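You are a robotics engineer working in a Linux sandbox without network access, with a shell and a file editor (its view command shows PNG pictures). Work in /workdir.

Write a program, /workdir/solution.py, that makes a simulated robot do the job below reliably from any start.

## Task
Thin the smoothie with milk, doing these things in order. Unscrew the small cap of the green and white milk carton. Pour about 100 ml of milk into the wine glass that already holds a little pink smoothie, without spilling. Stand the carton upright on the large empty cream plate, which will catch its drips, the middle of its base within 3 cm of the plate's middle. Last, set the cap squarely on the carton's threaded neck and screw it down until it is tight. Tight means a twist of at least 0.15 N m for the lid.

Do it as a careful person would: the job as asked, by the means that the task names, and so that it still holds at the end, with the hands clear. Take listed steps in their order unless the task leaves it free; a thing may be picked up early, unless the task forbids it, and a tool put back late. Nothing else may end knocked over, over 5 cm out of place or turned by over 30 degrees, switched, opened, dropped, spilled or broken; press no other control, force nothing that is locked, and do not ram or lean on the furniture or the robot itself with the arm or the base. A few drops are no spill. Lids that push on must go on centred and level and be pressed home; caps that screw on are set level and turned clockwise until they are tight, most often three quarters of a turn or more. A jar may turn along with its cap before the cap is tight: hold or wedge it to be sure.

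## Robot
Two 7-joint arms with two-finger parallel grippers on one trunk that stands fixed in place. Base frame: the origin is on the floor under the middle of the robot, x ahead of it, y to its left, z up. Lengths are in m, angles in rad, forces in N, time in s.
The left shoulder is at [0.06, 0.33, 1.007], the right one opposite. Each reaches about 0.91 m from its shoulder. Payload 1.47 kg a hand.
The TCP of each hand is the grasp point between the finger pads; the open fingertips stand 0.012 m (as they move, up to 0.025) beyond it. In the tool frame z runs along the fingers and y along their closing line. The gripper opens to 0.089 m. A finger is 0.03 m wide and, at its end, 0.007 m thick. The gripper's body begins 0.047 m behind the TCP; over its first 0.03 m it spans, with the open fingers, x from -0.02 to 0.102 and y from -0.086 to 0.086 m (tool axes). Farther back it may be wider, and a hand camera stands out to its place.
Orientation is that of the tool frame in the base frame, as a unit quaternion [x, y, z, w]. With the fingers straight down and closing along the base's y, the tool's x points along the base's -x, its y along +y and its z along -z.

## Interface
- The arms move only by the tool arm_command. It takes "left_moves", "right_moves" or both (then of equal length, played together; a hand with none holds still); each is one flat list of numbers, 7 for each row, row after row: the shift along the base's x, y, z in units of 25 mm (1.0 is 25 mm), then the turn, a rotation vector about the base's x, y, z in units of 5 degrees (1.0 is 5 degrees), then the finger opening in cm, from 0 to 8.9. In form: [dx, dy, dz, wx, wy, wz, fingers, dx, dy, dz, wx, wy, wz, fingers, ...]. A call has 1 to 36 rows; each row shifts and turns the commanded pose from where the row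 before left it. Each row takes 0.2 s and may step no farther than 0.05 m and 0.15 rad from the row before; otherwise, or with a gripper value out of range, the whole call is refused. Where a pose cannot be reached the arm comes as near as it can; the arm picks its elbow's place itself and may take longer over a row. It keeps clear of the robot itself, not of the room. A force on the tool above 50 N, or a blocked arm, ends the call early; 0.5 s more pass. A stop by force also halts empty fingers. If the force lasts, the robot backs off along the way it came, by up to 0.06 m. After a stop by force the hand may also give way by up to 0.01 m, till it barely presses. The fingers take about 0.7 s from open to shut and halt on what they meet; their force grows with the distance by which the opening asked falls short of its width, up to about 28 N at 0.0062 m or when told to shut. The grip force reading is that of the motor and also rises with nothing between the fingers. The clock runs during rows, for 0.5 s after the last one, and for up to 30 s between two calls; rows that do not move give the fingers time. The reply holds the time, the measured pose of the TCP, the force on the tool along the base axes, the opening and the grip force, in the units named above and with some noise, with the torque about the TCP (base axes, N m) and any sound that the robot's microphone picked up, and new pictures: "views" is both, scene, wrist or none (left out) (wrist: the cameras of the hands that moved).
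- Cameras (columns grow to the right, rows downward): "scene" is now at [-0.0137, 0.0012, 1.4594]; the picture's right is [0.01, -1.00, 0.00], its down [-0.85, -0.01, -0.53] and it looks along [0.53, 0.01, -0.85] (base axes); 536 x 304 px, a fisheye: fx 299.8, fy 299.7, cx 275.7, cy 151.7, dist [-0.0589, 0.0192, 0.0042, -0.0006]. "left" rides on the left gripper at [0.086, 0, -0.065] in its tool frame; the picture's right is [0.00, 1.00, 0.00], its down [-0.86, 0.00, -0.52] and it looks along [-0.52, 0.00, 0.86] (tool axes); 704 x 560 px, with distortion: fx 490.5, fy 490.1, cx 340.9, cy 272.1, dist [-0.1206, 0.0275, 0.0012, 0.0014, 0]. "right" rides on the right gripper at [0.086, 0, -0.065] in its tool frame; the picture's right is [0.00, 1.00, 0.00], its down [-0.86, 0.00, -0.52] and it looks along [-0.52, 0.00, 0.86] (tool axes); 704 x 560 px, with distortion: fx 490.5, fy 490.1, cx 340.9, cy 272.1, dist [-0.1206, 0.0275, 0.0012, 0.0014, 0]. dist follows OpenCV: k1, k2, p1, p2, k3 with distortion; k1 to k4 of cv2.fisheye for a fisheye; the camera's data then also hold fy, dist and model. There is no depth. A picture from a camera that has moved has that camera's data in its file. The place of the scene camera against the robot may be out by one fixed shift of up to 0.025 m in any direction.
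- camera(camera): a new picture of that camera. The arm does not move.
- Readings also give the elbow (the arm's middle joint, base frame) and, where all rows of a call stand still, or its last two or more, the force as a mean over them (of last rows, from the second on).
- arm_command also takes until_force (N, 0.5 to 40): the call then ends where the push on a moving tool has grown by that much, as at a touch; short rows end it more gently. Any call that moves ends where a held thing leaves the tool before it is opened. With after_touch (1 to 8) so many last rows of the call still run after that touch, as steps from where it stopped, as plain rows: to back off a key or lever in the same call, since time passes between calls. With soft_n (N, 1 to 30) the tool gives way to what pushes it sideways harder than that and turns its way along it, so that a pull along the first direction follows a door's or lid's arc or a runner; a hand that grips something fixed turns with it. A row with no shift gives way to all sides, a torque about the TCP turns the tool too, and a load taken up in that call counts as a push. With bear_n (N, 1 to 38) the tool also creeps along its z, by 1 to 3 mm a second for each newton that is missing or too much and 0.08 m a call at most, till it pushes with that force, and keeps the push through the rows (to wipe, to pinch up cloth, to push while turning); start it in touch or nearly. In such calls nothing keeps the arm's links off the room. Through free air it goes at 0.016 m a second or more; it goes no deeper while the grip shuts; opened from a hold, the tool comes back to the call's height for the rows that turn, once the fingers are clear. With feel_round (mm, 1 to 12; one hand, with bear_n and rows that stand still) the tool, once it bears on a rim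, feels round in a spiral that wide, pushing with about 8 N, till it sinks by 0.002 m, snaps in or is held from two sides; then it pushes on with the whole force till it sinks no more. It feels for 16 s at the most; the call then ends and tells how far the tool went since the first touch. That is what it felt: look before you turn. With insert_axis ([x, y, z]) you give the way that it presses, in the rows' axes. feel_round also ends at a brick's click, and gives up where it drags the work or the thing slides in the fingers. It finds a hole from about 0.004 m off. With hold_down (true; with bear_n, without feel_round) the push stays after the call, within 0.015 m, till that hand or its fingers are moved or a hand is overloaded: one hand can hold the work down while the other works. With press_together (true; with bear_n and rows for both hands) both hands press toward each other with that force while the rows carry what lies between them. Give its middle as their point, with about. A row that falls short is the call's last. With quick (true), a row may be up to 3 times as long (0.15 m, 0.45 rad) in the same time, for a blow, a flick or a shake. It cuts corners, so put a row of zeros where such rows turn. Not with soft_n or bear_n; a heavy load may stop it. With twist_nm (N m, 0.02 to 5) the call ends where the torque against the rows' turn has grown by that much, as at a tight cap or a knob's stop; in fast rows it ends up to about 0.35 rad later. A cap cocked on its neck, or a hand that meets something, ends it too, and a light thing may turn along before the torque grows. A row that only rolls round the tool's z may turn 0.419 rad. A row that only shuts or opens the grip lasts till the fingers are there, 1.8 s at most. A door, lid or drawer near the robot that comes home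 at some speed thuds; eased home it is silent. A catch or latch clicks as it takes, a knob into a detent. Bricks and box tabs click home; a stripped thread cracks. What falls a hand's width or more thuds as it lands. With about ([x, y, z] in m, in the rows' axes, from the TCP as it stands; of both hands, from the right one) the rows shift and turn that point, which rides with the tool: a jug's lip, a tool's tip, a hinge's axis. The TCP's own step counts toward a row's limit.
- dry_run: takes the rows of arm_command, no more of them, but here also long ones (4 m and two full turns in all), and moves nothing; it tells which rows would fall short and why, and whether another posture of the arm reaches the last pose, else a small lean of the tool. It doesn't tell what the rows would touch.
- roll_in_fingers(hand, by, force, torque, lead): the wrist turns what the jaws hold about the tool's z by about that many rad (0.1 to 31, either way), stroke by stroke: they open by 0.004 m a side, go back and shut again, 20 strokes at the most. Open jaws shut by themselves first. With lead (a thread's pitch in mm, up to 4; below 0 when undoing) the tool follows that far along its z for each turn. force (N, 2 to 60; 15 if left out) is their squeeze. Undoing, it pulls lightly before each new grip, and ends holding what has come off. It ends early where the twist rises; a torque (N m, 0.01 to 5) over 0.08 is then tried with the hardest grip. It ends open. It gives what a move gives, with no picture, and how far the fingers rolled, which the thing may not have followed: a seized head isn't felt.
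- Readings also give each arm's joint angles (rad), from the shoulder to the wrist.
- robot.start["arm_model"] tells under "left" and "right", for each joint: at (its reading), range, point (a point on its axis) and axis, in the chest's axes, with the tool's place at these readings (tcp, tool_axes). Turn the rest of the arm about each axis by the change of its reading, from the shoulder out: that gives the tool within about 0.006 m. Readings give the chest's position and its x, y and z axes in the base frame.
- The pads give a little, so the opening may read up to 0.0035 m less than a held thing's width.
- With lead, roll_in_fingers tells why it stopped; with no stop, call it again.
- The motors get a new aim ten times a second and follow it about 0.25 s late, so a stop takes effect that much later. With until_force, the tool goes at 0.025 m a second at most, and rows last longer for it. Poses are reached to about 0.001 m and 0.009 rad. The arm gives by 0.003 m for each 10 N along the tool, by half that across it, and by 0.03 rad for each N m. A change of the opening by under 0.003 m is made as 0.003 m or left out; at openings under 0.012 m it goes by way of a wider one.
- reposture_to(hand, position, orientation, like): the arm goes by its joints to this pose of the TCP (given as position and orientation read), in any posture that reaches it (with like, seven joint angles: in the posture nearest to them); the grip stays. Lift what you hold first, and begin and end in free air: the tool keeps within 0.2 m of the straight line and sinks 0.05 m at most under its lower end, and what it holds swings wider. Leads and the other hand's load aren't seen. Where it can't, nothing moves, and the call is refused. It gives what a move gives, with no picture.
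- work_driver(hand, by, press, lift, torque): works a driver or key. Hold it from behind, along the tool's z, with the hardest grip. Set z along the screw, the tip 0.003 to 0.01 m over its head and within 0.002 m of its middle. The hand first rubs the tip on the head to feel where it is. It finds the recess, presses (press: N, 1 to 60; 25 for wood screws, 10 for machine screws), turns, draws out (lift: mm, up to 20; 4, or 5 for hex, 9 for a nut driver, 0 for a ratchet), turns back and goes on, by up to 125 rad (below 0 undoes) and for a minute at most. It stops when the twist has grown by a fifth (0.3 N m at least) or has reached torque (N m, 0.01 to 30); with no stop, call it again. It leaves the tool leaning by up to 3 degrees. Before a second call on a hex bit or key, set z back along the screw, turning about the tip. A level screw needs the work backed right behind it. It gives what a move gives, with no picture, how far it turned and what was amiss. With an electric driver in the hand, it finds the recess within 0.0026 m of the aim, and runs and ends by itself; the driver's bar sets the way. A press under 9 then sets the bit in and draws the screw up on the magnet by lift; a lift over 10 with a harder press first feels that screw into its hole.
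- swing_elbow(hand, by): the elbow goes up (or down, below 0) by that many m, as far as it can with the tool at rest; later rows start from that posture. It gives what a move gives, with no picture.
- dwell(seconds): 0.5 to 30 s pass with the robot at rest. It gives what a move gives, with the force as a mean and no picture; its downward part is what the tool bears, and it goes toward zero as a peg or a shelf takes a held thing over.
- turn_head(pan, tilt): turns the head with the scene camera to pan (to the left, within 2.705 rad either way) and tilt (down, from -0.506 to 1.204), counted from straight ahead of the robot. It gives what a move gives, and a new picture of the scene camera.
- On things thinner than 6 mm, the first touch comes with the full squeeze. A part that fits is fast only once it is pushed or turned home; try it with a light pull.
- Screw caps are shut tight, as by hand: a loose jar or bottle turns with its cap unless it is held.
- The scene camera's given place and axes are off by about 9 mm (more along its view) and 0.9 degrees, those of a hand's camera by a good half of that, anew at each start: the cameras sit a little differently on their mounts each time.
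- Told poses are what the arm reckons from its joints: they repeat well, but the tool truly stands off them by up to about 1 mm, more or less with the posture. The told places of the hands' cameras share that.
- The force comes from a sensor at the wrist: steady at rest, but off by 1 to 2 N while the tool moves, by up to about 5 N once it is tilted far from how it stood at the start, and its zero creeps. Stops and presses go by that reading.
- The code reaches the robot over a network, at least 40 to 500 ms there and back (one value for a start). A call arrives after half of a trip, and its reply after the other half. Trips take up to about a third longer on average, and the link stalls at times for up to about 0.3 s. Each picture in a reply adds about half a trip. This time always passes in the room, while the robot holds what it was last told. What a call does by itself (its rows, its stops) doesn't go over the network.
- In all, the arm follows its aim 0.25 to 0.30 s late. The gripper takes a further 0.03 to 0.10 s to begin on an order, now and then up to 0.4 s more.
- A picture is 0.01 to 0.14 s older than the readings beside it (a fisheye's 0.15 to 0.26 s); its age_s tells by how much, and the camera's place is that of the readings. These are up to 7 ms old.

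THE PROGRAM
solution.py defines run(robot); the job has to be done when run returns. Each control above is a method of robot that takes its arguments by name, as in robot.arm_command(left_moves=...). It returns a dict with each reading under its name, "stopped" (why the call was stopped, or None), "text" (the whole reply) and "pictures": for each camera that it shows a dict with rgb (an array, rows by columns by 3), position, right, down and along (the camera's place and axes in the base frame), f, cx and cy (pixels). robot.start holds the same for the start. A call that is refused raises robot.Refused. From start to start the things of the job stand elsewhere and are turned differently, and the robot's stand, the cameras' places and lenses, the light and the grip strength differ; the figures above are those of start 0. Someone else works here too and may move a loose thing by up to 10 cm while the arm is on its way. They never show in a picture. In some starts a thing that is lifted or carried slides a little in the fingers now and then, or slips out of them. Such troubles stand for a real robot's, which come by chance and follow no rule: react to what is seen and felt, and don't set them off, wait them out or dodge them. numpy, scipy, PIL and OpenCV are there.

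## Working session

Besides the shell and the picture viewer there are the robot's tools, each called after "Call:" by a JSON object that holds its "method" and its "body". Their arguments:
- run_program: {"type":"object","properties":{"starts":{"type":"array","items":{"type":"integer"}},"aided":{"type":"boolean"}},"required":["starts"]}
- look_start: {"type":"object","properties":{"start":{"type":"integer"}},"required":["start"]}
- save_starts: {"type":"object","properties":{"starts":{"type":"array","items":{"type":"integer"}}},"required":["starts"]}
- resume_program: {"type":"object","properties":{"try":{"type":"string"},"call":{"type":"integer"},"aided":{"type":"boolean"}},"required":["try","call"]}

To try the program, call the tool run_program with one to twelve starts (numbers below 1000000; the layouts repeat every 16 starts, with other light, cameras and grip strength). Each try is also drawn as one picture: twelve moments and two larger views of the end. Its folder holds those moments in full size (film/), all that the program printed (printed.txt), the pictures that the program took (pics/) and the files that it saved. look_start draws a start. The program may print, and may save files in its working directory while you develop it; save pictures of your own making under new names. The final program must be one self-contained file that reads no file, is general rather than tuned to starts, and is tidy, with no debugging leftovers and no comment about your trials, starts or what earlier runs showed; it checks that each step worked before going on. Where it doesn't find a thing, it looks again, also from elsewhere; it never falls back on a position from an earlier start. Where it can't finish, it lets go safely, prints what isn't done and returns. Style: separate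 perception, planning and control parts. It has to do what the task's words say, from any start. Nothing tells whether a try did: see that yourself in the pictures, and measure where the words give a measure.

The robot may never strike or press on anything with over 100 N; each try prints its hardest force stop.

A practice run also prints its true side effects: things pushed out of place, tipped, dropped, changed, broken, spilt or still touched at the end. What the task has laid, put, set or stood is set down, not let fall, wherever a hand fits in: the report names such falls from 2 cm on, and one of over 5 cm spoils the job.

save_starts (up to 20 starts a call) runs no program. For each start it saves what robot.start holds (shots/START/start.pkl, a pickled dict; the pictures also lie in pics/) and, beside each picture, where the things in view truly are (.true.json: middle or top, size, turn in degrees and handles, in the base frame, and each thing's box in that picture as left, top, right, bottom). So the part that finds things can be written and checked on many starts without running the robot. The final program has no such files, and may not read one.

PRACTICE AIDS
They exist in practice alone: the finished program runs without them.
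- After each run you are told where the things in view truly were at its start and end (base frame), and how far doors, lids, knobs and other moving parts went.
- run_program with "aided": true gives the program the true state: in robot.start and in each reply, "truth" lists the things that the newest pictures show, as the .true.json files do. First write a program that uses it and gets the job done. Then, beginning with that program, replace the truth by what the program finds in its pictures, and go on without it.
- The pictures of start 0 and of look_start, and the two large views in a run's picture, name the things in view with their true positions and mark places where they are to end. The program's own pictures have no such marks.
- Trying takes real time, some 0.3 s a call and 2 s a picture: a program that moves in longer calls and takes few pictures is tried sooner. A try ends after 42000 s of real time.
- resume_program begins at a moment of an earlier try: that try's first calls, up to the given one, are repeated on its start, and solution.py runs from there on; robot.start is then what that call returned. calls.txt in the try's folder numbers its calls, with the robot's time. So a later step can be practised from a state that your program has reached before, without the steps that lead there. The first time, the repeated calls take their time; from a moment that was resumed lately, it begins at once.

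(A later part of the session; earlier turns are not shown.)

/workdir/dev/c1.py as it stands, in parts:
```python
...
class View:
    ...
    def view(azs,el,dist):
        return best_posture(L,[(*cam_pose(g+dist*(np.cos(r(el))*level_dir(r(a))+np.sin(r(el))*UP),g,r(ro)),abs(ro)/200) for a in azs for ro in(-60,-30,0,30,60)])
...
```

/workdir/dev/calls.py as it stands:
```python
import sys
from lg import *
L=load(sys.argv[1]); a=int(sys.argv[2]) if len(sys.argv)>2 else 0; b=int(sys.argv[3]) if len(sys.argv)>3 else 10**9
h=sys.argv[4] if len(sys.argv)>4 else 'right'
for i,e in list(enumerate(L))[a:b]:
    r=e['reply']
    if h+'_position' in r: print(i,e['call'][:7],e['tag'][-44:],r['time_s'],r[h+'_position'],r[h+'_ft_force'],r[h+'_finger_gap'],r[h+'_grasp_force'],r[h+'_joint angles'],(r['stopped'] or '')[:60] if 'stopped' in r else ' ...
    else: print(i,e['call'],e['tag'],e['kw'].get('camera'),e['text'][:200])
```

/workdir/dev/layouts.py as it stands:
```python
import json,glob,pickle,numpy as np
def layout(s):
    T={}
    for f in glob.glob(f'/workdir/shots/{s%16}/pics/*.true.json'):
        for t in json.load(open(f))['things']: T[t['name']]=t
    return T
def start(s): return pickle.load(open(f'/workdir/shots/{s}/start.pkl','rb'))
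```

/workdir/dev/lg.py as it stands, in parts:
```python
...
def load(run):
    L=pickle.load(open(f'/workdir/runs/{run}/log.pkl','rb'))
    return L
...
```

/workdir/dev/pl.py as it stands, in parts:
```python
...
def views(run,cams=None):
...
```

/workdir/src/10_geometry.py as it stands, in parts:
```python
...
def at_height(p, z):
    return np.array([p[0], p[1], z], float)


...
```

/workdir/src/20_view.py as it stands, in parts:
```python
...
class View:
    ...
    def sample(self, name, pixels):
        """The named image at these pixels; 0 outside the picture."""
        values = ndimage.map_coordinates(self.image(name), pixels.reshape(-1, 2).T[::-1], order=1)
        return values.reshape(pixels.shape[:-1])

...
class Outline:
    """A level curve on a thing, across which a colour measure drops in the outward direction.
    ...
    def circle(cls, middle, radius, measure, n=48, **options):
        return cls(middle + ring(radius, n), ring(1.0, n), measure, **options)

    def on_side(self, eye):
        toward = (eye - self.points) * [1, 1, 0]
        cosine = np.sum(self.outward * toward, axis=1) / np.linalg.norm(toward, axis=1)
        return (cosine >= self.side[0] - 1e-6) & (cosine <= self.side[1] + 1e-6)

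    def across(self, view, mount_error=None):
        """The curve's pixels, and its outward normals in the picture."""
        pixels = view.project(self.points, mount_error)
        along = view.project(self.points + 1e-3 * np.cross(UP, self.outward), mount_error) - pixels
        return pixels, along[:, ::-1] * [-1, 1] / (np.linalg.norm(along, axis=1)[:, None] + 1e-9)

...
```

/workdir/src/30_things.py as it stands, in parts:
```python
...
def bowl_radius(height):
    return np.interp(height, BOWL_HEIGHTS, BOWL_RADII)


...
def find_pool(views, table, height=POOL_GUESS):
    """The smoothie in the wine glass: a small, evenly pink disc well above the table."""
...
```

```bash
cd /workdir/dev && python3 layouts.py; python3 calls.py 009_start4 0 200 | cut -c1-200
```

```text
0 start  0.0 [0.3578, -0.1579, 1.1974] [0.0, 0.0, 0.0] 0.0887 0.1 [1.148, -0.403, -0.433, 1.717, -0.169, 1.791, -2.433] 
1 arm_com survey 3.7 [0.3577, -0.1578, 1.1974] [-0.3, 0.3, 0.0] 0.0887 0.0 [1.147, -0.403, -0.433, 1.719, -0.169, 1.791, -2.433] 
2 arm_com take_carton/hover_over_carton 6.1 [0.575, -0.0739, 1.0291] [-0.3, 0.4, 0.0] 0.0887 0.0 [0.89, 0.386, -0.553, 1.419, 0.204, 1.391, -2.3] 
3 camera take_carton/hover_over_carton right 
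4 arm_com take_carton/move_to_spot 7.9 [0.5823, -0.0694, 0.9826] [-0.3, -0.1, 0.0] 0.0887 0.0 [0.909, 0.442, -0.572, 1.485, 0.243, 1.292, -2.323] 
5 arm_com take_carton/move_to_spot 10.5 [0.5827, -0.0702, 0.9347] [-0.5, 0.0, -0.2] 0.0887 0.1 [0.901, 0.466, -0.546, 1.585, 0.257, 1.169, -2.335] 
6 arm_com take_carton/move_to_spot/squeeze_carton 12.2 [0.583, -0.0698, 0.9356] [-0.2, 0.5, 0.1] 0.0583 16.0 [0.901, 0.466, -0.546, 1.581, 0.257, 1.169, -2.335] 
7 arm_com take_carton/move_to_spot 13.8 [0.5832, -0.0693, 0.9697] [-0.6, 0.1, -4.7] 0.0583 15.1 [0.89, 0.443, -0.543, 1.511, 0.236, 1.257, -2.32] 
8 arm_com take_carton/move_to_spot 15.8 [0.4697, -0.1106, 0.9697] [-0.2, 0.0, -4.5] 0.0583 15.6 [0.976, -0.014, -0.482, 2.047, -0.005, 1.112, -2.468] 
9 arm_com take_carton/move_to_spot 19.7 [0.4703, -0.1106, 0.9359] [-0.6, 0.4, -3.3] 0.0583 16.1 [0.963, 0.024, -0.475, 2.108, 0.014, 1.016, -2.482] stopped in row 16 (right hand): the force on the too
10 arm_com take_carton/move_to_spot 21.2 [0.4701, -0.1105, 0.9359] [-0.3, 0.4, -3.1] 0.0583 16.2 [0.963, 0.023, -0.475, 2.11, 0.014, 1.016, -2.482] stopped in row 4 (right hand): the force on the tool
11 arm_com take_carton/move_to_spot 22.4 [0.4702, -0.1105, 0.936] [-0.3, 0.6, -0.2] 0.0887 0.0 [0.963, 0.024, -0.475, 2.108, 0.014, 1.016, -2.482] 
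12 arm_com take_carton/grip_from_side 24.6 [0.4691, -0.1109, 1.1427] [-0.5, 0.2, -0.1] 0.0887 0.1 [0.925, -0.012, -0.429, 1.546, -0.005, 1.609, -2.468] 
13 repostu take_carton/grip_from_side 30.5 [0.3661, -0.092, 1.1173] [0.4, 0.0, 0.0] 0.0887 0.0 [-0.648, 0.972, 2.265, 2.735, -2.011, 2.29, 1.993] 
14 arm_com take_carton/grip_from_side 31.9 [0.3667, -0.0925, 1.0526] [0.4, -0.2, 0.1] 0.0887 0.1 [-0.571, 0.906, 2.072, 2.791, -2.0, 2.288, 2.206] 
15 camera take_carton/grip_from_side right 
16 arm_com take_carton/grip_from_side 34.6 [0.3666, -0.0915, 0.8488] [0.3, -0.1, 0.2] 0.0887 0.0 [0.105, 0.97, 1.122, 2.674, -2.093, 2.365, 2.819] 
17 arm_com take_carton/grip_from_side/calibrate 38.2 [0.3665, -0.0917, 0.8492] [0.4, -0.1, -0.1] 0.0887 0.0 [0.103, 0.969, 1.126, 2.676, -2.093, 2.361, 2.817] 
18 camera take_carton/grip_from_side/calibrate left 
19 arm_com take_carton/grip_from_side/calibrate 41.9 [0.3665, -0.0915, 0.8492] [0.1, 0.1, -0.1] 0.0887 0.0 [0.103, 0.969, 1.126, 2.676, -2.091, 2.361, 2.817] 
20 camera take_carton/grip_from_side/calibrate left 
21 arm_com take_carton/grip_from_side/calibrate 45.9 [0.3665, -0.0916, 0.8492] [-0.2, 0.0, -0.1] 0.0887 0.1 [0.103, 0.967, 1.126, 2.676, -2.091, 2.361, 2.817] 
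22 camera take_carton/grip_from_side/calibrate left 
23 arm_com take_carton/grip_from_side/calibrate 49.7 [0.3665, -0.0915, 0.8492] [-0.2, 0.0, -0.1] 0.0887 0.1 [0.103, 0.967, 1.126, 2.676, -2.091, 2.361, 2.817] 
24 camera take_carton/grip_from_side/calibrate left 
25 arm_com take_carton/grip_from_side 52.1 [0.3844, -0.0946, 0.8492] [0.2, -0.5, 0.0] 0.0887 0.3 [0.065, 0.932, 1.105, 2.669, -2.135, 2.307, 2.791] 
26 arm_com take_carton/grip_from_side 55.9 [0.4638, -0.1082, 0.8483] [0.1, -0.4, -0.1] 0.0887 0.1 [-0.084, 0.812, 0.998, 2.615, -2.346, 2.066, 2.693] 
27 arm_com take_carton/grip_from_side/squeeze_carton 57.6 [0.4636, -0.108, 0.8484] [0.1, 0.0, 0.2] 0.0583 15.7 [-0.084, 0.81, 0.998, 2.615, -2.346, 2.066, 2.693] 
28 camera take_carton/grip_from_side left 
29 camera take_carton/grip_from_side right 
30 arm_com unscrew 59.4 [0.4634, -0.108, 0.8483] [-0.3, -1.1, 1.5] 0.0583 16.2 [-0.082, 0.812, 0.997, 2.615, -2.347, 2.07, 2.695] 
31 arm_com unscrew 60.9 [0.4634, -0.108, 0.8483] [-0.9, -0.4, 0.6] 0.0583 16.2 [-0.08, 0.813, 0.997, 2.615, -2.347, 2.07, 2.695] 
32 arm_com unscrew 64.5 [0.4635, -0.108, 0.8483] [-0.5, -0.8, 0.4] 0.0589 17.1 [-0.08, 0.813, 0.997, 2.615, -2.347, 2.07, 2.695] stopped in row 14 (left hand): the force on the tool changed
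33 arm_com unscrew 65.9 [0.4635, -0.108, 0.8483] [-0.1, -0.8, 0.0] 0.0589 16.7 [-0.082, 0.812, 0.997, 2.615, -2.347, 2.068, 2.695] stopped in row 4 (left hand): the force on the tool changed 
34 arm_com unscrew/grip_cap 66.8 [0.4635, -0.108, 0.8483] [0.1, -0.3, -0.1] 0.0583 15.9 [-0.084, 0.812, 0.998, 2.615, -2.346, 2.066, 2.695] 
35 arm_com unscrew/grip_cap 67.6 [0.4634, -0.108, 0.8483] [-0.7, -1.7, 1.8] 0.0583 16.4 [-0.082, 0.812, 0.997, 2.615, -2.347, 2.07, 2.695] 
36 arm_com unscrew/grip_cap 68.4 [0.4635, -0.108, 0.8483] [-0.5, -0.5, -0.2] 0.0583 16.1 [-0.082, 0.812, 0.998, 2.615, -2.346, 2.068, 2.695] 
37 arm_com unscrew/grip_cap 70.1 [0.4634, -0.1078, 0.8483] [-0.2, 0.1, 0.0] 0.0583 16.0 [-0.082, 0.812, 0.997, 2.615, -2.347, 2.068, 2.693] 
38 roll_in unscrew 100.9 [0.4635, -0.108, 0.8483] [-0.8, -0.6, -0.2] 0.0583 15.8 [-0.082, 0.812, 0.998, 2.615, -2.346, 2.068, 2.695] it has come off its thread and is still held
39 arm_com unscrew 102.5 [0.4635, -0.108, 0.8483] [0.2, -0.4, 0.3] 0.0583 15.7 [-0.082, 0.812, 0.998, 2.615, -2.346, 2.068, 2.695] 
40 camera unscrew left 
41 arm_com unscrew 103.7 [0.4635, -0.108, 0.8483] [-0.2, -0.5, 0.1] 0.0583 15.9 [-0.082, 0.812, 0.998, 2.615, -2.346, 2.068, 2.695] 
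42 arm_com pour/watch_glass 106.2 [0.4634, -0.108, 0.8482] [-0.2, -0.9, 0.2] 0.0583 15.6 [-0.08, 0.812, 0.997, 2.615, -2.346, 2.07, 2.695] 
43 camera pour/watch_glass left 
44 arm_com pour/lift_carton 108.1 [0.463, -0.1084, 0.8728] [0.4, -0.3, -4.1] 0.0583 16.2 [-0.154, 0.73, 1.091, 2.644, -2.299, 2.014, 2.665] 
45 camera pour/lift_carton/check_hold right 
46 dwell pour 110.4 [0.463, -0.1083, 0.8728] [0.5, -0.4, -4.1] 0.0583 15.7 [-0.154, 0.73, 1.091, 2.644, -2.299, 2.016, 2.665] 
47 arm_com pour 113.7 [0.4632, -0.1082, 1.0693] [0.5, 0.3, -4.2] 0.0589 16.4 [-1.115, 0.606, 2.183, 2.681, -2.091, 1.705, 1.166] 
48 arm_com pour 116.3 [0.6648, -0.0992, 1.0687] [0.3, -0.1, -3.3] 0.0589 15.9 [-0.361, 0.569, 1.196, 2.019, -2.238, 1.532, 1.098] 
49 camera pour/check_hold right 
50 camera pour/check_glass left 
51 arm_com pour/tilt_over_glass 120.0 [0.6581, -0.1167, 0.9853] [0.6, 0.3, -3.6] 0.0589 15.8 [-0.244, 0.646, 1.019, 2.093, -2.3, 1.613, 0.901] 
52 camera pour/check_hold right 
53 camera pour/check_glass left 
54 arm_com pour/let_run/tilt_over_glass 122.5 [0.6576, -0.1173, 0.9919] [0.5, 0.1, -3.9] 0.0589 16.1 [-0.248, 0.614, 1.018, 2.094, -2.278, 1.587, 0.812] 
55 arm_com pour/let_run/tilt_over_glass 123.5 [0.6577, -0.1176, 0.9927] [0.5, -0.2, -3.4] 0.0589 16.1 [-0.251, 0.607, 1.016, 2.101, -2.285, 1.576, 0.803] 
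56 camera pour/let_run/measure_poured left 
57 arm_com pour/let_run/tilt_over_glass 124.7 [0.6585, -0.1168, 0.9944] [0.3, -0.2, -3.6] 0.0589 16.1 [-0.25, 0.6, 1.014, 2.096, -2.276, 1.567, 0.773] 
58 camera pour/let_run/measure_poured left 
59 arm_com pour/let_run/tilt_over_glass 125.9 [0.6576, -0.1174, 0.9963] [0.7, 0.1, -4.0] 0.0589 15.9 [-0.248, 0.592, 1.011, 2.101, -2.274, 1.566, 0.756] 
60 camera pour/let_run/measure_poured left 
61 arm_com pour/let_run/tilt_over_glass 126.9 [0.6577, -0.1171, 0.9978] [0.6, -0.1, -3.8] 0.0589 16.5 [-0.243, 0.59, 1.011, 2.093, -2.26, 1.567, 0.728] 
62 camera pour/let_run/measure_poured left 
63 arm_com pour/let_run/tilt_over_glass 128.1 [0.6583, -0.1166, 1.0007] [0.6, -0.1, -3.5] 0.0589 16.5 [-0.264, 0.59, 1.028, 2.1, -2.276, 1.56, 0.7] 
64 camera pour/let_run/measure_poured left 
65 arm_com pour/let_run/tilt_over_glass 129.3 [0.6583, -0.1161, 1.0041] [0.5, -0.3, -3.9] 0.0589 16.5 [-0.257, 0.585, 1.025, 2.093, -2.267, 1.564, 0.672] 
66 camera pour/let_run/measure_poured left 
67 arm_com pour/let_run/tilt_over_glass 130.3 [0.6581, -0.1161, 1.0032] [0.6, -0.3, -3.8] 0.0589 15.6 [-0.255, 0.586, 1.025, 2.093, -2.267, 1.566, 0.672] 
68 camera pour/let_run/measure_poured left 
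69 arm_com pour/let_run/tilt_over_glass 131.3 [0.6581, -0.1162, 1.0045] [0.3, -0.1, -3.5] 0.0589 16.3 [-0.258, 0.581, 1.028, 2.093, -2.26, 1.557, 0.66] 
70 camera pour/let_run/measure_poured left 
71 arm_com pour/let_run/tilt_over_glass 132.3 [0.6583, -0.1165, 1.0068] [0.7, -0.1, -3.7] 0.0589 16.5 [-0.262, 0.572, 1.03, 2.091, -2.25, 1.546, 0.635] 
72 camera pour/let_run/measure_poured left 
73 arm_com pour/let_run/tilt_over_glass 133.3 [0.6585, -0.1164, 1.0074] [0.8, -0.1, -3.2] 0.0589 16.0 [-0.258, 0.572, 1.025, 2.091, -2.255, 1.55, 0.63] 
74 camera pour/let_run/measure_poured left 
75 arm_com pour/let_run/tilt_over_glass 134.3 [0.6579, -0.1158, 1.0072] [0.6, -0.3, -3.3] 0.0589 16.1 [-0.255, 0.574, 1.025, 2.093, -2.257, 1.555, 0.637] 
76 camera pour/let_run/measure_poured left 
77 arm_com pour/let_run/tilt_over_glass 135.3 [0.658, -0.116, 1.0067] [0.3, -0.5, -3.4] 0.0589 16.1 [-0.258, 0.572, 1.028, 2.091, -2.25, 1.548, 0.637] 
78 camera pour/let_run/measure_poured left 
79 arm_com pour/let_run/tilt_over_glass 136.3 [0.6589, -0.1151, 1.0071] [0.4, -0.4, -3.0] 0.0589 16.1 [-0.25, 0.578, 1.019, 2.087, -2.262, 1.559, 0.641] 
80 camera pour/let_run/measure_poured left 
81 arm_com pour/let_run/tilt_over_glass 137.3 [0.6583, -0.1168, 1.0077] [0.4, -0.2, -2.7] 0.0589 16.4 [-0.262, 0.569, 1.028, 2.091, -2.248, 1.543, 0.632] 
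82 camera pour/let_run/measure_poured left 
83 arm_com pour/let_run/tilt_over_glass 138.3 [0.6581, -0.1156, 1.0067] [0.5, 0.0, -2.9] 0.0589 16.4 [-0.251, 0.574, 1.019, 2.093, -2.258, 1.557, 0.639] 
84 camera pour/let_run/measure_poured left 
85 arm_com pour/let_run/tilt_over_glass 140.0 [0.6579, -0.1179, 0.9921] [0.2, -0.1, -3.0] 0.0589 16.5 [-0.258, 0.607, 1.018, 2.105, -2.292, 1.573, 0.819] 
86 arm_com pour/let_run 141.4 [0.6578, -0.1177, 0.9922] [0.4, -0.1, -3.0] 0.0589 16.6 [-0.258, 0.607, 1.018, 2.105, -2.29, 1.574, 0.817] 
87 camera pour/let_run/measure_poured left 
88 arm_com stand_on_plate/back_to_spot 143.8 [0.658, -0.1181, 1.0691] [0.5, -0.2, -2.8] 0.0583 15.9 [-0.442, 0.508, 1.229, 2.079, -2.213, 1.491, 1.126] 
89 arm_com stand_on_plate/back_to_spot 146.0 [0.4705, -0.1104, 1.0696] [0.7, -0.6, -3.3] 0.0589 15.7 [-1.183, 0.555, 2.218, 2.663, -2.075, 1.637, 1.182] 
90 camera stand_on_plate/back_to_spot right 
91 arm_com stand_on_plate/back_to_spot/carry 149.4 [0.4615, -0.1073, 0.8983] [0.4, 0.0, -3.1] 0.0583 15.6 [-1.072, -0.497, 2.086, 2.595, -1.798, 1.086, 2.981] 
92 dwell stand_on_plate 151.5 [0.4614, -0.1074, 0.8985] [0.5, -0.1, -3.1] 0.0583 15.9 [-1.072, -0.496, 2.084, 2.597, -1.799, 1.086, 2.979] 
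93 camera stand_on_plate/measure_poured left 
94 arm_com stand_on_plate/watch_plate 152.8 [0.4615, -0.1074, 0.8985] [0.5, -0.1, -3.0] 0.0583 15.9 [-1.072, -0.496, 2.084, 2.597, -1.799, 1.086, 2.979] 
95 arm_com stand_on_plate/watch_plate 155.7 [0.4614, -0.1074, 0.8985] [0.3, -0.2, -3.3] 0.0583 15.7 [-1.07, -0.496, 2.084, 2.597, -1.799, 1.086, 2.979] 
96 camera stand_on_plate/watch_plate left 
97 camera stand_on_plate/check_hold right 
98 dry_run stand_on_plate None every row is in reach
99 arm_com stand_on_plate/carry 158.7 [0.4622, -0.1077, 1.0687] [0.4, -0.2, -3.3] 0.0583 15.8 [-1.121, 0.614, 2.189, 2.688, -2.096, 1.698, 2.211] 
100 arm_com stand_on_plate/carry 163.5 [0.5192, 0.3425, 1.0682] [0.5, 0.1, -3.5] 0.0583 15.5 [-1.55, -0.922, 2.3, 1.222, -1.477, 0.503, 2.208] 
101 camera stand_on_plate/check_hold right 
102 camera stand_on_plate left 
103 camera stand_on_plate/set_down right 
104 arm_com stand_on_plate/set_down 171.9 [0.5191, 0.3429, 0.9243] [0.8, 0.0, -3.6] 0.0583 15.8 [-1.546, -1.168, 2.302, 1.204, -1.553, 0.565, 2.499] 
105 arm_com stand_on_plate/set_down 178.2 [0.5194, 0.3426, 0.8546] [0.9, -0.1, -3.3] 0.0583 16.2 [-1.574, -1.312, 2.325, 1.127, -1.539, 0.611, 2.573] stopped in row 29 (right hand): the force on the t
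106 arm_com stand_on_plate/set_down 179.7 [0.5194, 0.3426, 0.8546] [1.0, 0.2, -2.8] 0.0583 15.7 [-1.573, -1.314, 2.321, 1.127, -1.538, 0.611, 2.574] stopped in row 4 (right hand): the force on the too
107 arm_com stand_on_plate/set_down 180.7 [0.5194, 0.3426, 0.8547] [0.8, -0.4, -0.6] 0.0731 0.0 [-1.573, -1.314, 2.321, 1.127, -1.536, 0.611, 2.574] 
108 arm_com stand_on_plate/grip_again 181.8 [0.5196, 0.3418, 0.8585] [0.7, 0.2, -1.0] 0.0731 0.0 [-1.569, -1.306, 2.314, 1.138, -1.539, 0.604, 2.576] 
109 arm_com stand_on_plate/grip_again/squeeze_carton 183.5 [0.5193, 0.3419, 0.8587] [0.5, 0.4, -0.3] 0.0583 15.7 [-1.567, -1.306, 2.314, 1.138, -1.539, 0.606, 2.578] 
110 camera stand_on_plate/grip_again/check_hold right 
111 arm_com screw_on 189.3 [0.5192, 0.3419, 0.8587] [-0.3, -0.7, -0.2] 0.0583 15.8 [-1.567, -1.306, 2.314, 1.138, -1.539, 0.604, 2.578] 
112 camera screw_on left 
113 arm_com screw_on 194.3 [0.5193, 0.342, 0.8587] [0.2, -0.3, -0.7] 0.0583 15.6 [-1.567, -1.307, 2.313, 1.138, -1.539, 0.604, 2.578] 
114 camera screw_on left 
115 arm_com screw_on 196.2 [0.5192, 0.3419, 0.8587] [0.5, 0.0, -0.7] 0.0583 15.2 [-1.567, -1.307, 2.313, 1.138, -1.539, 0.606, 2.578] 
116 arm_com screw_on 197.1 [0.5192, 0.342, 0.8587] [0.6, 0.0, -0.5] 0.0583 16.1 [-1.567, -1.307, 2.313, 1.138, -1.539, 0.606, 2.578] 
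117 arm_com screw_on 197.9 [0.5193, 0.342, 0.8587] [0.1, -0.1, -0.6] 0.0583 15.3 [-1.567, -1.307, 2.313, 1.138, -1.539, 0.604, 2.578] 
118 arm_com screw_on 201.0 [0.5193, 0.3421, 0.8589] [0.3, 0.2, -0.2] 0.0589 15.7 [-1.567, -1.306, 2.314, 1.136, -1.538, 0.604, 2.576] stopped in row 13 (left hand): the force on the tool changed
119 arm_com screw_on 202.5 [0.5194, 0.3421, 0.8589] [0.6, 0.2, -0.2] 0.0589 15.4 [-1.567, -1.306, 2.314, 1.136, -1.538, 0.604, 2.576] stopped in row 4 (left hand): the force on the tool changed 
120 roll_in screw_on 227.5 [0.5193, 0.3419, 0.8585] [0.4, -0.4, -0.7] 0.0583 15.7 [-1.567, -1.307, 2.313, 1.138, -1.538, 0.606, 2.578] the twist at the wrist rose to the torque asked for
121 arm_com screw_on/leave_cap 228.3 [0.5193, 0.3419, 0.8585] [0.3, -0.3, -0.7] 0.0583 15.9 [-1.567, -1.307, 2.313, 1.138, -1.538, 0.606, 2.578] 
122 arm_com screw_on/leave_cap 229.8 [0.5193, 0.3419, 0.8585] [0.1, -0.5, -0.7] 0.0583 15.3 [-1.567, -1.307, 2.313, 1.136, -1.538, 0.606, 2.578] 
123 camera screw_on left 
124 arm_com finish 231.6 [0.5193, 0.3419, 0.8585] [0.5, -0.1, -0.8] 0.0583 15.6 [-1.567, -1.307, 2.313, 1.138, -1.538, 0.606, 2.578] 
125 arm_com finish 235.7 [0.5193, 0.3419, 0.8585] [0.4, -0.3, -0.5] 0.0583 16.2 [-1.566, -1.307, 2.311, 1.138, -1.538, 0.604, 2.578] 
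126 arm_com finish/release_carton 236.9 [0.5193, 0.342, 0.8586] [0.7, -0.3, -0.6] 0.0887 0.1 [-1.566, -1.307, 2.311, 1.138, -1.538, 0.604, 2.578] 
127 arm_com finish/release_carton 238.3 [0.4915, 0.331, 0.859] [0.2, -0.3, -0.5] 0.0887 0.2 [-1.459, -1.262, 2.281, 1.279, -1.557, 0.616, 2.639] 
128 arm_com finish/release_carton 240.7 [0.4912, 0.3314, 1.0626] [0.7, 0.1, -0.5] 0.0887 0.1 [-1.419, -0.885, 2.218, 1.358, -1.506, 0.511, 2.285] 
129 camera finish left 
```

View /workdir/runs/009_start4/film.png

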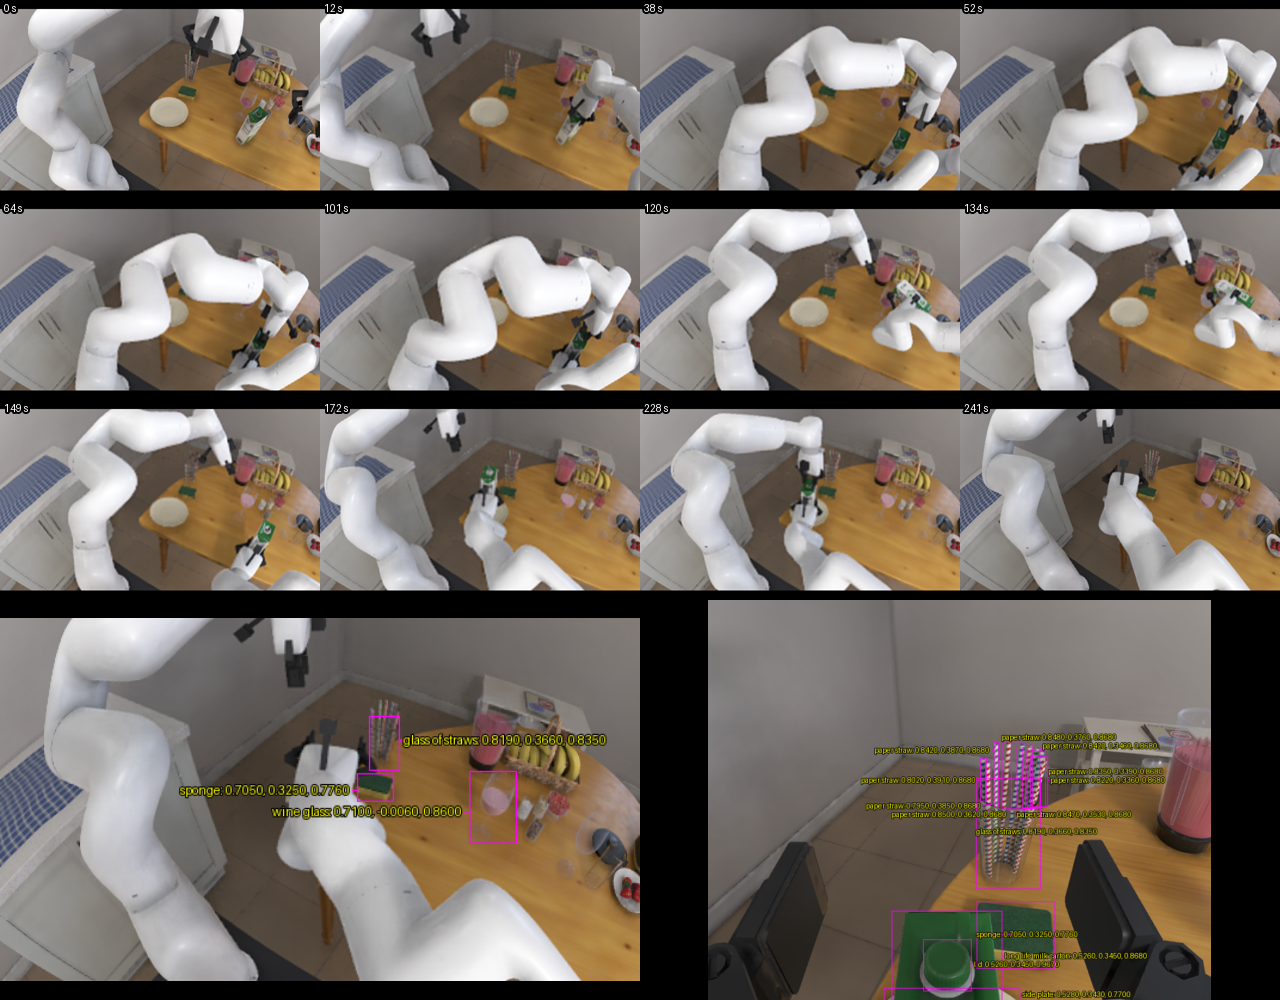

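```bash
cd /workdir/dev && python3 -c "
from layouts import *
for s in range(16):
    T=layout(s)
    print(s,' '.join('%s(%.2f,%.2f)'%(k[:9],*t['centre'][:2]) for k,t in T.items()))
"; for r in 009_start2 009_start6 009_start12 009_start0; do echo == $r; grep -v 'DEV pour ' ../runs/$r/printed.txt | cut -c1-150; done
```

```text
0 long life(0.66,-0.07) wine glas(0.86,0.12) side plat(0.51,0.20) lid(0.66,-0.07)
1 long life(0.52,-0.28) wine glas(0.81,0.04) side plat(0.46,0.35) lid(0.52,-0.28)
2 long life(0.41,-0.09) wine glas(0.78,0.01) side plat(0.39,0.14) lid(0.41,-0.09)
3 long life(0.48,-0.29) wine glas(0.58,-0.14) side plat(0.42,0.20) lid(0.48,-0.29)
4 long life(0.58,-0.07) wine glas(0.71,-0.01) side plat(0.53,0.34) lid(0.58,-0.07)
5 long life(0.43,-0.31) wine glas(0.77,-0.08) side plat(0.50,0.06) lid(0.43,-0.31)
6 long life(0.60,-0.21) wine glas(0.79,0.14) side plat(0.52,0.18) lid(0.60,-0.21)
7 long life(0.48,-0.24) wine glas(0.81,0.10) side plat(0.51,0.27) lid(0.48,-0.24)
8 long life(0.41,-0.16) wine glas(0.77,0.20) side plat(0.48,0.09) lid(0.41,-0.16)
9 long life(0.45,-0.23) wine glas(0.66,0.09) side plat(0.47,0.24) lid(0.45,-0.23)
10 long life(0.55,-0.12) wine glas(0.76,0.18) side plat(0.43,0.22) lid(0.55,-0.12)
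11 long life(0.53,0.07) wine glas(0.65,0.06) side plat(0.49,0.26) lid(0.53,0.07)
12 long life(0.34,-0.13) wine glas(0.74,0.08) side plat(0.47,0.09) lid(0.34,-0.13)
13 long life(0.55,-0.15) wine glas(0.76,-0.07) side plat(0.51,0.06) lid(0.55,-0.15)
14 long life(0.45,-0.31) wine glas(0.77,0.10) side plat(0.52,0.01) lid(0.45,-0.31)
15 long life(0.57,-0.40) wine glas(0.78,0.06) side plat(0.49,0.01) lid(0.57,-0.40)
== 009_start2
DEV touch 0.9516825544497863 [ 0.4604 -0.1096  0.9521]
DEV hold [0.     0.0001 0.    ] 0.001051677643772926
DEV weigh before [0.3, 2.09, -1.89] 371.2871287128713
DEV hold [ 0.0001  0.0001 -0.    ] 0.0018835923946129065
DEV hold [ 0.0001  0.0001 -0.0001] 0.0016070134966150486
DEV poured 87.23701053049628 79.20792079207922
DEV poured 96.24765227192306 49.504950495049506
DEV weigh after [0.53, 1.94, -1.03] 89.4867689549915
DEV hold [-0.0058  0.0003 -0.0009] 0.031694719503098163
DEV hold [-0.0059  0.0003 -0.0009] 0.03066316937184082
DEV hold [-0.0032 -0.0001 -0.0014] -0.0027427455459977557
Stopped: the cap is not in the hand. Not done: screw the cap down, check the carton with the hands clear.
DEV wall 3935
== 009_start6
DEV touch 0.9519825544497864 [ 0.4692 -0.1097  0.9515]
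DEV hold [ 0.0001  0.0001 -0.0001] -7.404731547687519e-05
DEV weigh before [0.09, -0.73, -4.4] 272.27722772277224
Trying again: the carton is not seen in the hand.
Stopped: the right hand did not get to its place (it fell short). Not done: pour the milk, stand the carton on the plate, screw the cap down, check th
DEV wall 253
== 009_start12
DEV touch 0.9514825544497864 [ 0.4741 -0.1129  0.952 ]
DEV hold [0.     0.0001 0.    ] 0.0013232217083026176
DEV weigh before [3.03, 0.91, -8.48] 371.28712871287127
DEV hold [0.0001 0.0001 0.    ] 0.002269564215527273
DEV hold [ 0.  0. -0.] 0.002078511336948721
DEV poured 98.00485405314821 89.10891089108915
DEV weigh after [2.81, 1.04, -7.85] 98.00485405314821
DEV hold [-0.0066  0.0001 -0.001 ] 0.05463138980125657
DEV hold [-0.0089  0.0002 -0.0012] 0.08680198446906072
Trying again: the carton slid in the fingers.
DEV hold [-0.0007 -0.0001  0.0007] -0.0028349645287176544
DEV hold [-0.0008 -0.0001  0.0004] -0.0066068131427737655
DEV weigh after [2.83, 1.06, -7.66] 86.7468963294964
DEV hold [-0.0009 -0.0001  0.0004] -0.007255213917446889
DEV hold [-0.0007 -0.0001  0.0009] -0.0014691240984736737
DEV hold [-0.0026  0.0005  0.0009] -0.006622420916157651
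DEV seated [ 0.0001 -0.0004 -0.0002]
DEV lift 0.003095873955359596
DEV final Carton(flange=array([0.4659, 0.0852, 0.9577]), yaw=np.float64(0.17188674279822455)) [0.4645 0.085  0.7759]
Done: about 98 ml poured, the carton stands on the plate, and its cap is tight.
DEV wall 4194
== 009_start0
DEV touch 0.9523825544497864 [ 0.4704 -0.1067  0.9538]
DEV hold [ 0.0001  0.0002 -0.0001] -0.0037494859709147816
DEV weigh before [3.61, -3.44, -4.63] 361.38613861386136
DEV hold [ 0.0002  0.0002 -0.0001] -0.0020657696606828195
DEV hold [ 0.0002  0.0002 -0.0001] -0.0018980067531775122
DEV poured 89.32219151084193 108.91089108910889
DEV poured 94.95290924036404 19.80198019801982
DEV weigh after [3.59, -3.46, -3.37] 92.70052564902164
DEV hold [-0.0116  0.0004 -0.0029] 0.056574789278920505
Trying again: the carton slid in the fingers.
DEV hold [0.0029 0.0004 0.0093] 0.015800722485662746
DEV hold [0.0029 0.0004 0.0093] 0.01591293618514002
DEV weigh after [3.58, -3.56, -3.61] 74.80549779592532
DEV hold [0.0029 0.0004 0.0094] 0.0170172374453813
DEV hold [0.0029 0.0004 0.0094] 0.01694101060867871
DEV hold [-0.0011  0.001  -0.004 ] 7.504423138653605e-05
DEV seated [0.0001 0.0009 0.001 ]
DEV lift 0.0031213956686556577
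DEV final Carton(flange=array([0.5045, 0.1999, 0.9593]), yaw=np.float64(0.2567302396763927)) [0.5084 0.2008 0.7799]
Done: about 95 ml poured, the carton stands on the plate, and its cap is tight.
DEV wall 4047
```

```bash
cd /workdir/dev && python3 - <<'P'
from lg import *
L=load('009_start1')
for i,e in enumerate(L):
    if e['tag'].startswith('screw_on') and e['call']!='camera' and (e['call'].startswith('roll') or 'feel_round' in e['kw']):
        print(i,{k:v for k,v in e['kw'].items() if 'moves' not in k}); print('\n'.join(l for l in e['text'].splitlines() if not l.startswith(('right','chest','head')))[:900])
import json,glob
T={}
for f in glob.glob('/workdir/shots/4/pics/*.true.json'):
    for t in json.load(open(f))['things']: T[(t['name'],round(t['centre'][0],2))]=t
for k,t in T.items():
    if 'straw' not in k[0]: print(k[0],t['centre'],t.get('size'),t['yaw'])
P
python3 calls.py 009_start6 42 56 | cut -c1-190
```

```text
106 {'bear_n': 6, 'feel_round': 4}
time_s: 245.8
left_position: [0.4621, 0.346, 0.9918]
left_orientation: [0.661, 0.75, -0.003, -0.003]
left_ft_force: [-1.3, 3.0, 7.2]
left_mean force: [0.12, -0.64, 6.07]
left_ft_torque: [0.13, -0.05, 0.0]
left_finger_gap: 0.0271
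left_grasp_force: 27.4
left_joint angles: [0.386, -0.251, -0.391, 2.21, -0.101, 1.176, 1.744]
left_elbow: [0.0439, 0.3581, 1.3032]
left joints allow a turn about the tool's z of: [5.585, -1.396]
the left tool went since the first touch: [-0.0002, -0.0003, -0.0042]
107 {'hand': 'left', 'by': 12, 'force': 20, 'lead': 3.0, 'torque': 0.25}
time_s: 263.1
left_position: [0.4615, 0.3468, 0.9885]
left_orientation: [-0.5, 0.866, 0.0, -0.009]
left_ft_force: [0.0, 0.0, 0.2]
left_mean force: [-0.08, -0.04, 0.2]
left_ft_torque: [0.01, 0.01, -0.01]
left_finger_gap: 0.0413
left_grasp_force: 0.0
left_joint angles: [0.737, -0.307, -0.707, 2.211, -0.202, 1.189, -1.963]
left_elbow: [0.046, 0.3892, 1.2978]
fingers rolled: 4.398
strokes: 3
stopped: the twist at the wrist rose to the torque asked for
long life milk carton [0.585, -0.069, 0.861] [0.09, 0.061, 0.203] 151.0
wine glass [0.71, -0.006, 0.86] [0.077, 0.077, 0.2] -135.0
side plate [0.528, 0.343, 0.77] [0.2, 0.197, 0.02] 88.0
lid [0.585, -0.069, 0.961] [0.027, 0.027, 0.011] 151.0
42 arm_com pour/watch_glass 112.3 [0.4605, -0.1078, 0.849] [-1.1, -1.7, 0.1] 0.0588 12.5 [-0.08, 0.812, 1.005, 2.62, -2.337, 2.073, 2.698] 
43 camera pour/watch_glass left 
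44 arm_com pour/lift_carton 114.4 [0.4603, -0.108, 0.8742] [0.2, -0.7, -4.4] 0.0588 13.0 [-0.154, 0.728, 1.101, 2.649, -2.29, 2.021, 2.669] 
45 camera pour/lift_carton/check_hold right 
46 dwell pour 117.0 [0.4604, -0.1079, 0.874] [0.1, -0.7, -4.4] 0.0588 12.4 [-0.154, 0.73, 1.1, 2.649, -2.29, 2.021, 2.669] 
47 arm_com pour 120.3 [0.4605, -0.1085, 1.0691] [-0.1, -1.1, -4.4] 0.0601 14.6 [-1.105, 0.611, 2.187, 2.681, -2.079, 1.717, 1.168] 
48 arm_com pour 123.8 [0.758, 0.0416, 1.0685] [0.1, -0.9, -4.2] 0.0588 14.0 [0.143, 0.958, 0.958, 1.332, -2.41, 1.415, 0.848] 
49 camera pour/check_hold right 
50 arm_com rest_carton/set_on_spot/back_to_spot 125.2 [0.7579, 0.0421, 1.0689] [0.0, -1.2, -4.5] 0.0588 14.1 [0.133, 0.974, 0.986, 1.332, -2.429, 1.428, 0.841] 
51 arm_com rest_carton/set_on_spot/back_to_spot 128.5 [0.4704, -0.11, 1.0694] [0.1, -1.2, -4.3] 0.0588 13.9 [-1.168, 0.567, 2.204, 2.665, -2.084, 1.649, 1.175] 
52 camera rest_carton/set_on_spot/back_to_spot right 
53 arm_com rest_carton/set_on_spot/back_to_spot/carry 132.0 [0.4661, -0.11, 0.9096] [2.2, -8.4, 20.8] 0.0601 18.1 [-0.188, 0.546, 1.154, 2.663, -2.21, 1.901, 2.642] 
54 camera let_go/release_carton/set_on_spot/set_down right 
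55 arm_com let_go/release_carton/set_on_spot/set_down 133.7 [0.4666, -0.1108, 0.9072] [0.1, -1.0, -4.6] 0.0584 13.4 [-0.178, 0.548, 1.138, 2.663, -2.211, 1.902, 2.644] stopped in row 3 (righ
```

```bash
cd /workdir/dev && cat > t11.py <<'P'
from pl import *
import sys,inspect
src=inspect.getsource if False else None
def steps_of(view,pool,table):
    heights = pool[2] + np.arange(-0.004, 0.05, 0.00025); steps=[]
    for z in heights:
        edge = Outline.circle(at_height(pool, z), bowl_radius(z - table), "blueness", n=96, side=(0.6, 1.0))
        pixels, normals = (part[edge.on_side(view.origin)] for part in edge.across(view))
        steps.append(np.median(view.sample("blueness", pixels - 1.5 * normals)- view.sample("blueness", pixels + 1.5 * normals)))
    steps = ndimage.gaussian_filter1d(steps, 2); k=steps.argmax()
    far=np.abs(heights-heights[k])>0.004
    return heights[k],steps[k],steps[far].max()
for run in sys.argv[1:]:
    V=views(run); W=[v for v in V if v.tag.endswith('watch_glass')]
    pool=find_pool([W[0]],0.76); P=[v for v in V if v.tag.endswith('measure_poured')]
    S=np.array([steps_of(v,pool,0.76) for v in [W[0]]+P])
    print(run,'first %.0f/%.0f'%tuple(S[0,1:]),'min peak %.0f'%S[:,1].min(),'worst ratio %.2f'%(S[:,2]/S[:,1]).max(),'refind after',find_pool([P[-1]],0.76,S[-1,0]-0.76),pool)
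P
python3 t11.py 009_start{0,1,2,4,5,8,10,11,12,13} 008_start{3,9}
```

```text
009_start0 first 42/20 min peak 29 worst ratio 0.71 refind after [0.8617 0.1368 0.8922] [0.866  0.1297 0.8733]
009_start1 first 49/19 min peak 33 worst ratio 0.60 refind after [0.8128 0.0358 0.8946] [0.8123 0.0378 0.8748]
009_start2 first 50/17 min peak 17 worst ratio 0.78 refind after [0.7758 0.0083 0.8944] [0.775  0.0105 0.8749]
009_start4 first 44/12 min peak 33 worst ratio 0.67 refind after None [ 0.7085 -0.0085  0.8757]
009_start5 first 46/13 min peak 38 worst ratio 0.51 refind after [ 0.7713 -0.0808  0.8972] [ 0.771  -0.0807  0.8761]
009_start8 first 41/21 min peak 33 worst ratio 0.54 refind after [0.7693 0.1975 0.8949] [0.7683 0.1993 0.8747]
009_start10 first 40/11 min peak 28 worst ratio 0.56 refind after [0.7716 0.1787 0.8961] [0.7709 0.1796 0.8749]
009_start11 first 44/10 min peak 31 worst ratio 0.75 refind after [0.6437 0.0557 0.902 ] [0.6451 0.0534 0.8774]
009_start12 first 47/9 min peak 34 worst ratio 0.43 refind after None [0.7455 0.0754 0.8757]
009_start13 first 40/7 min peak 36 worst ratio 0.51 refind after [ 0.762  -0.0659  0.9031] [ 0.7632 -0.0702  0.8778]
008_start3 first 45/14 min peak 38 worst ratio 0.63 refind after [ 0.5848 -0.1488  0.8959] [ 0.5842 -0.1475  0.8753]
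008_start9 first 40/7 min peak 30 worst ratio 0.45 refind after [0.6552 0.0837 0.9006] [0.6552 0.0832 0.8765]
```

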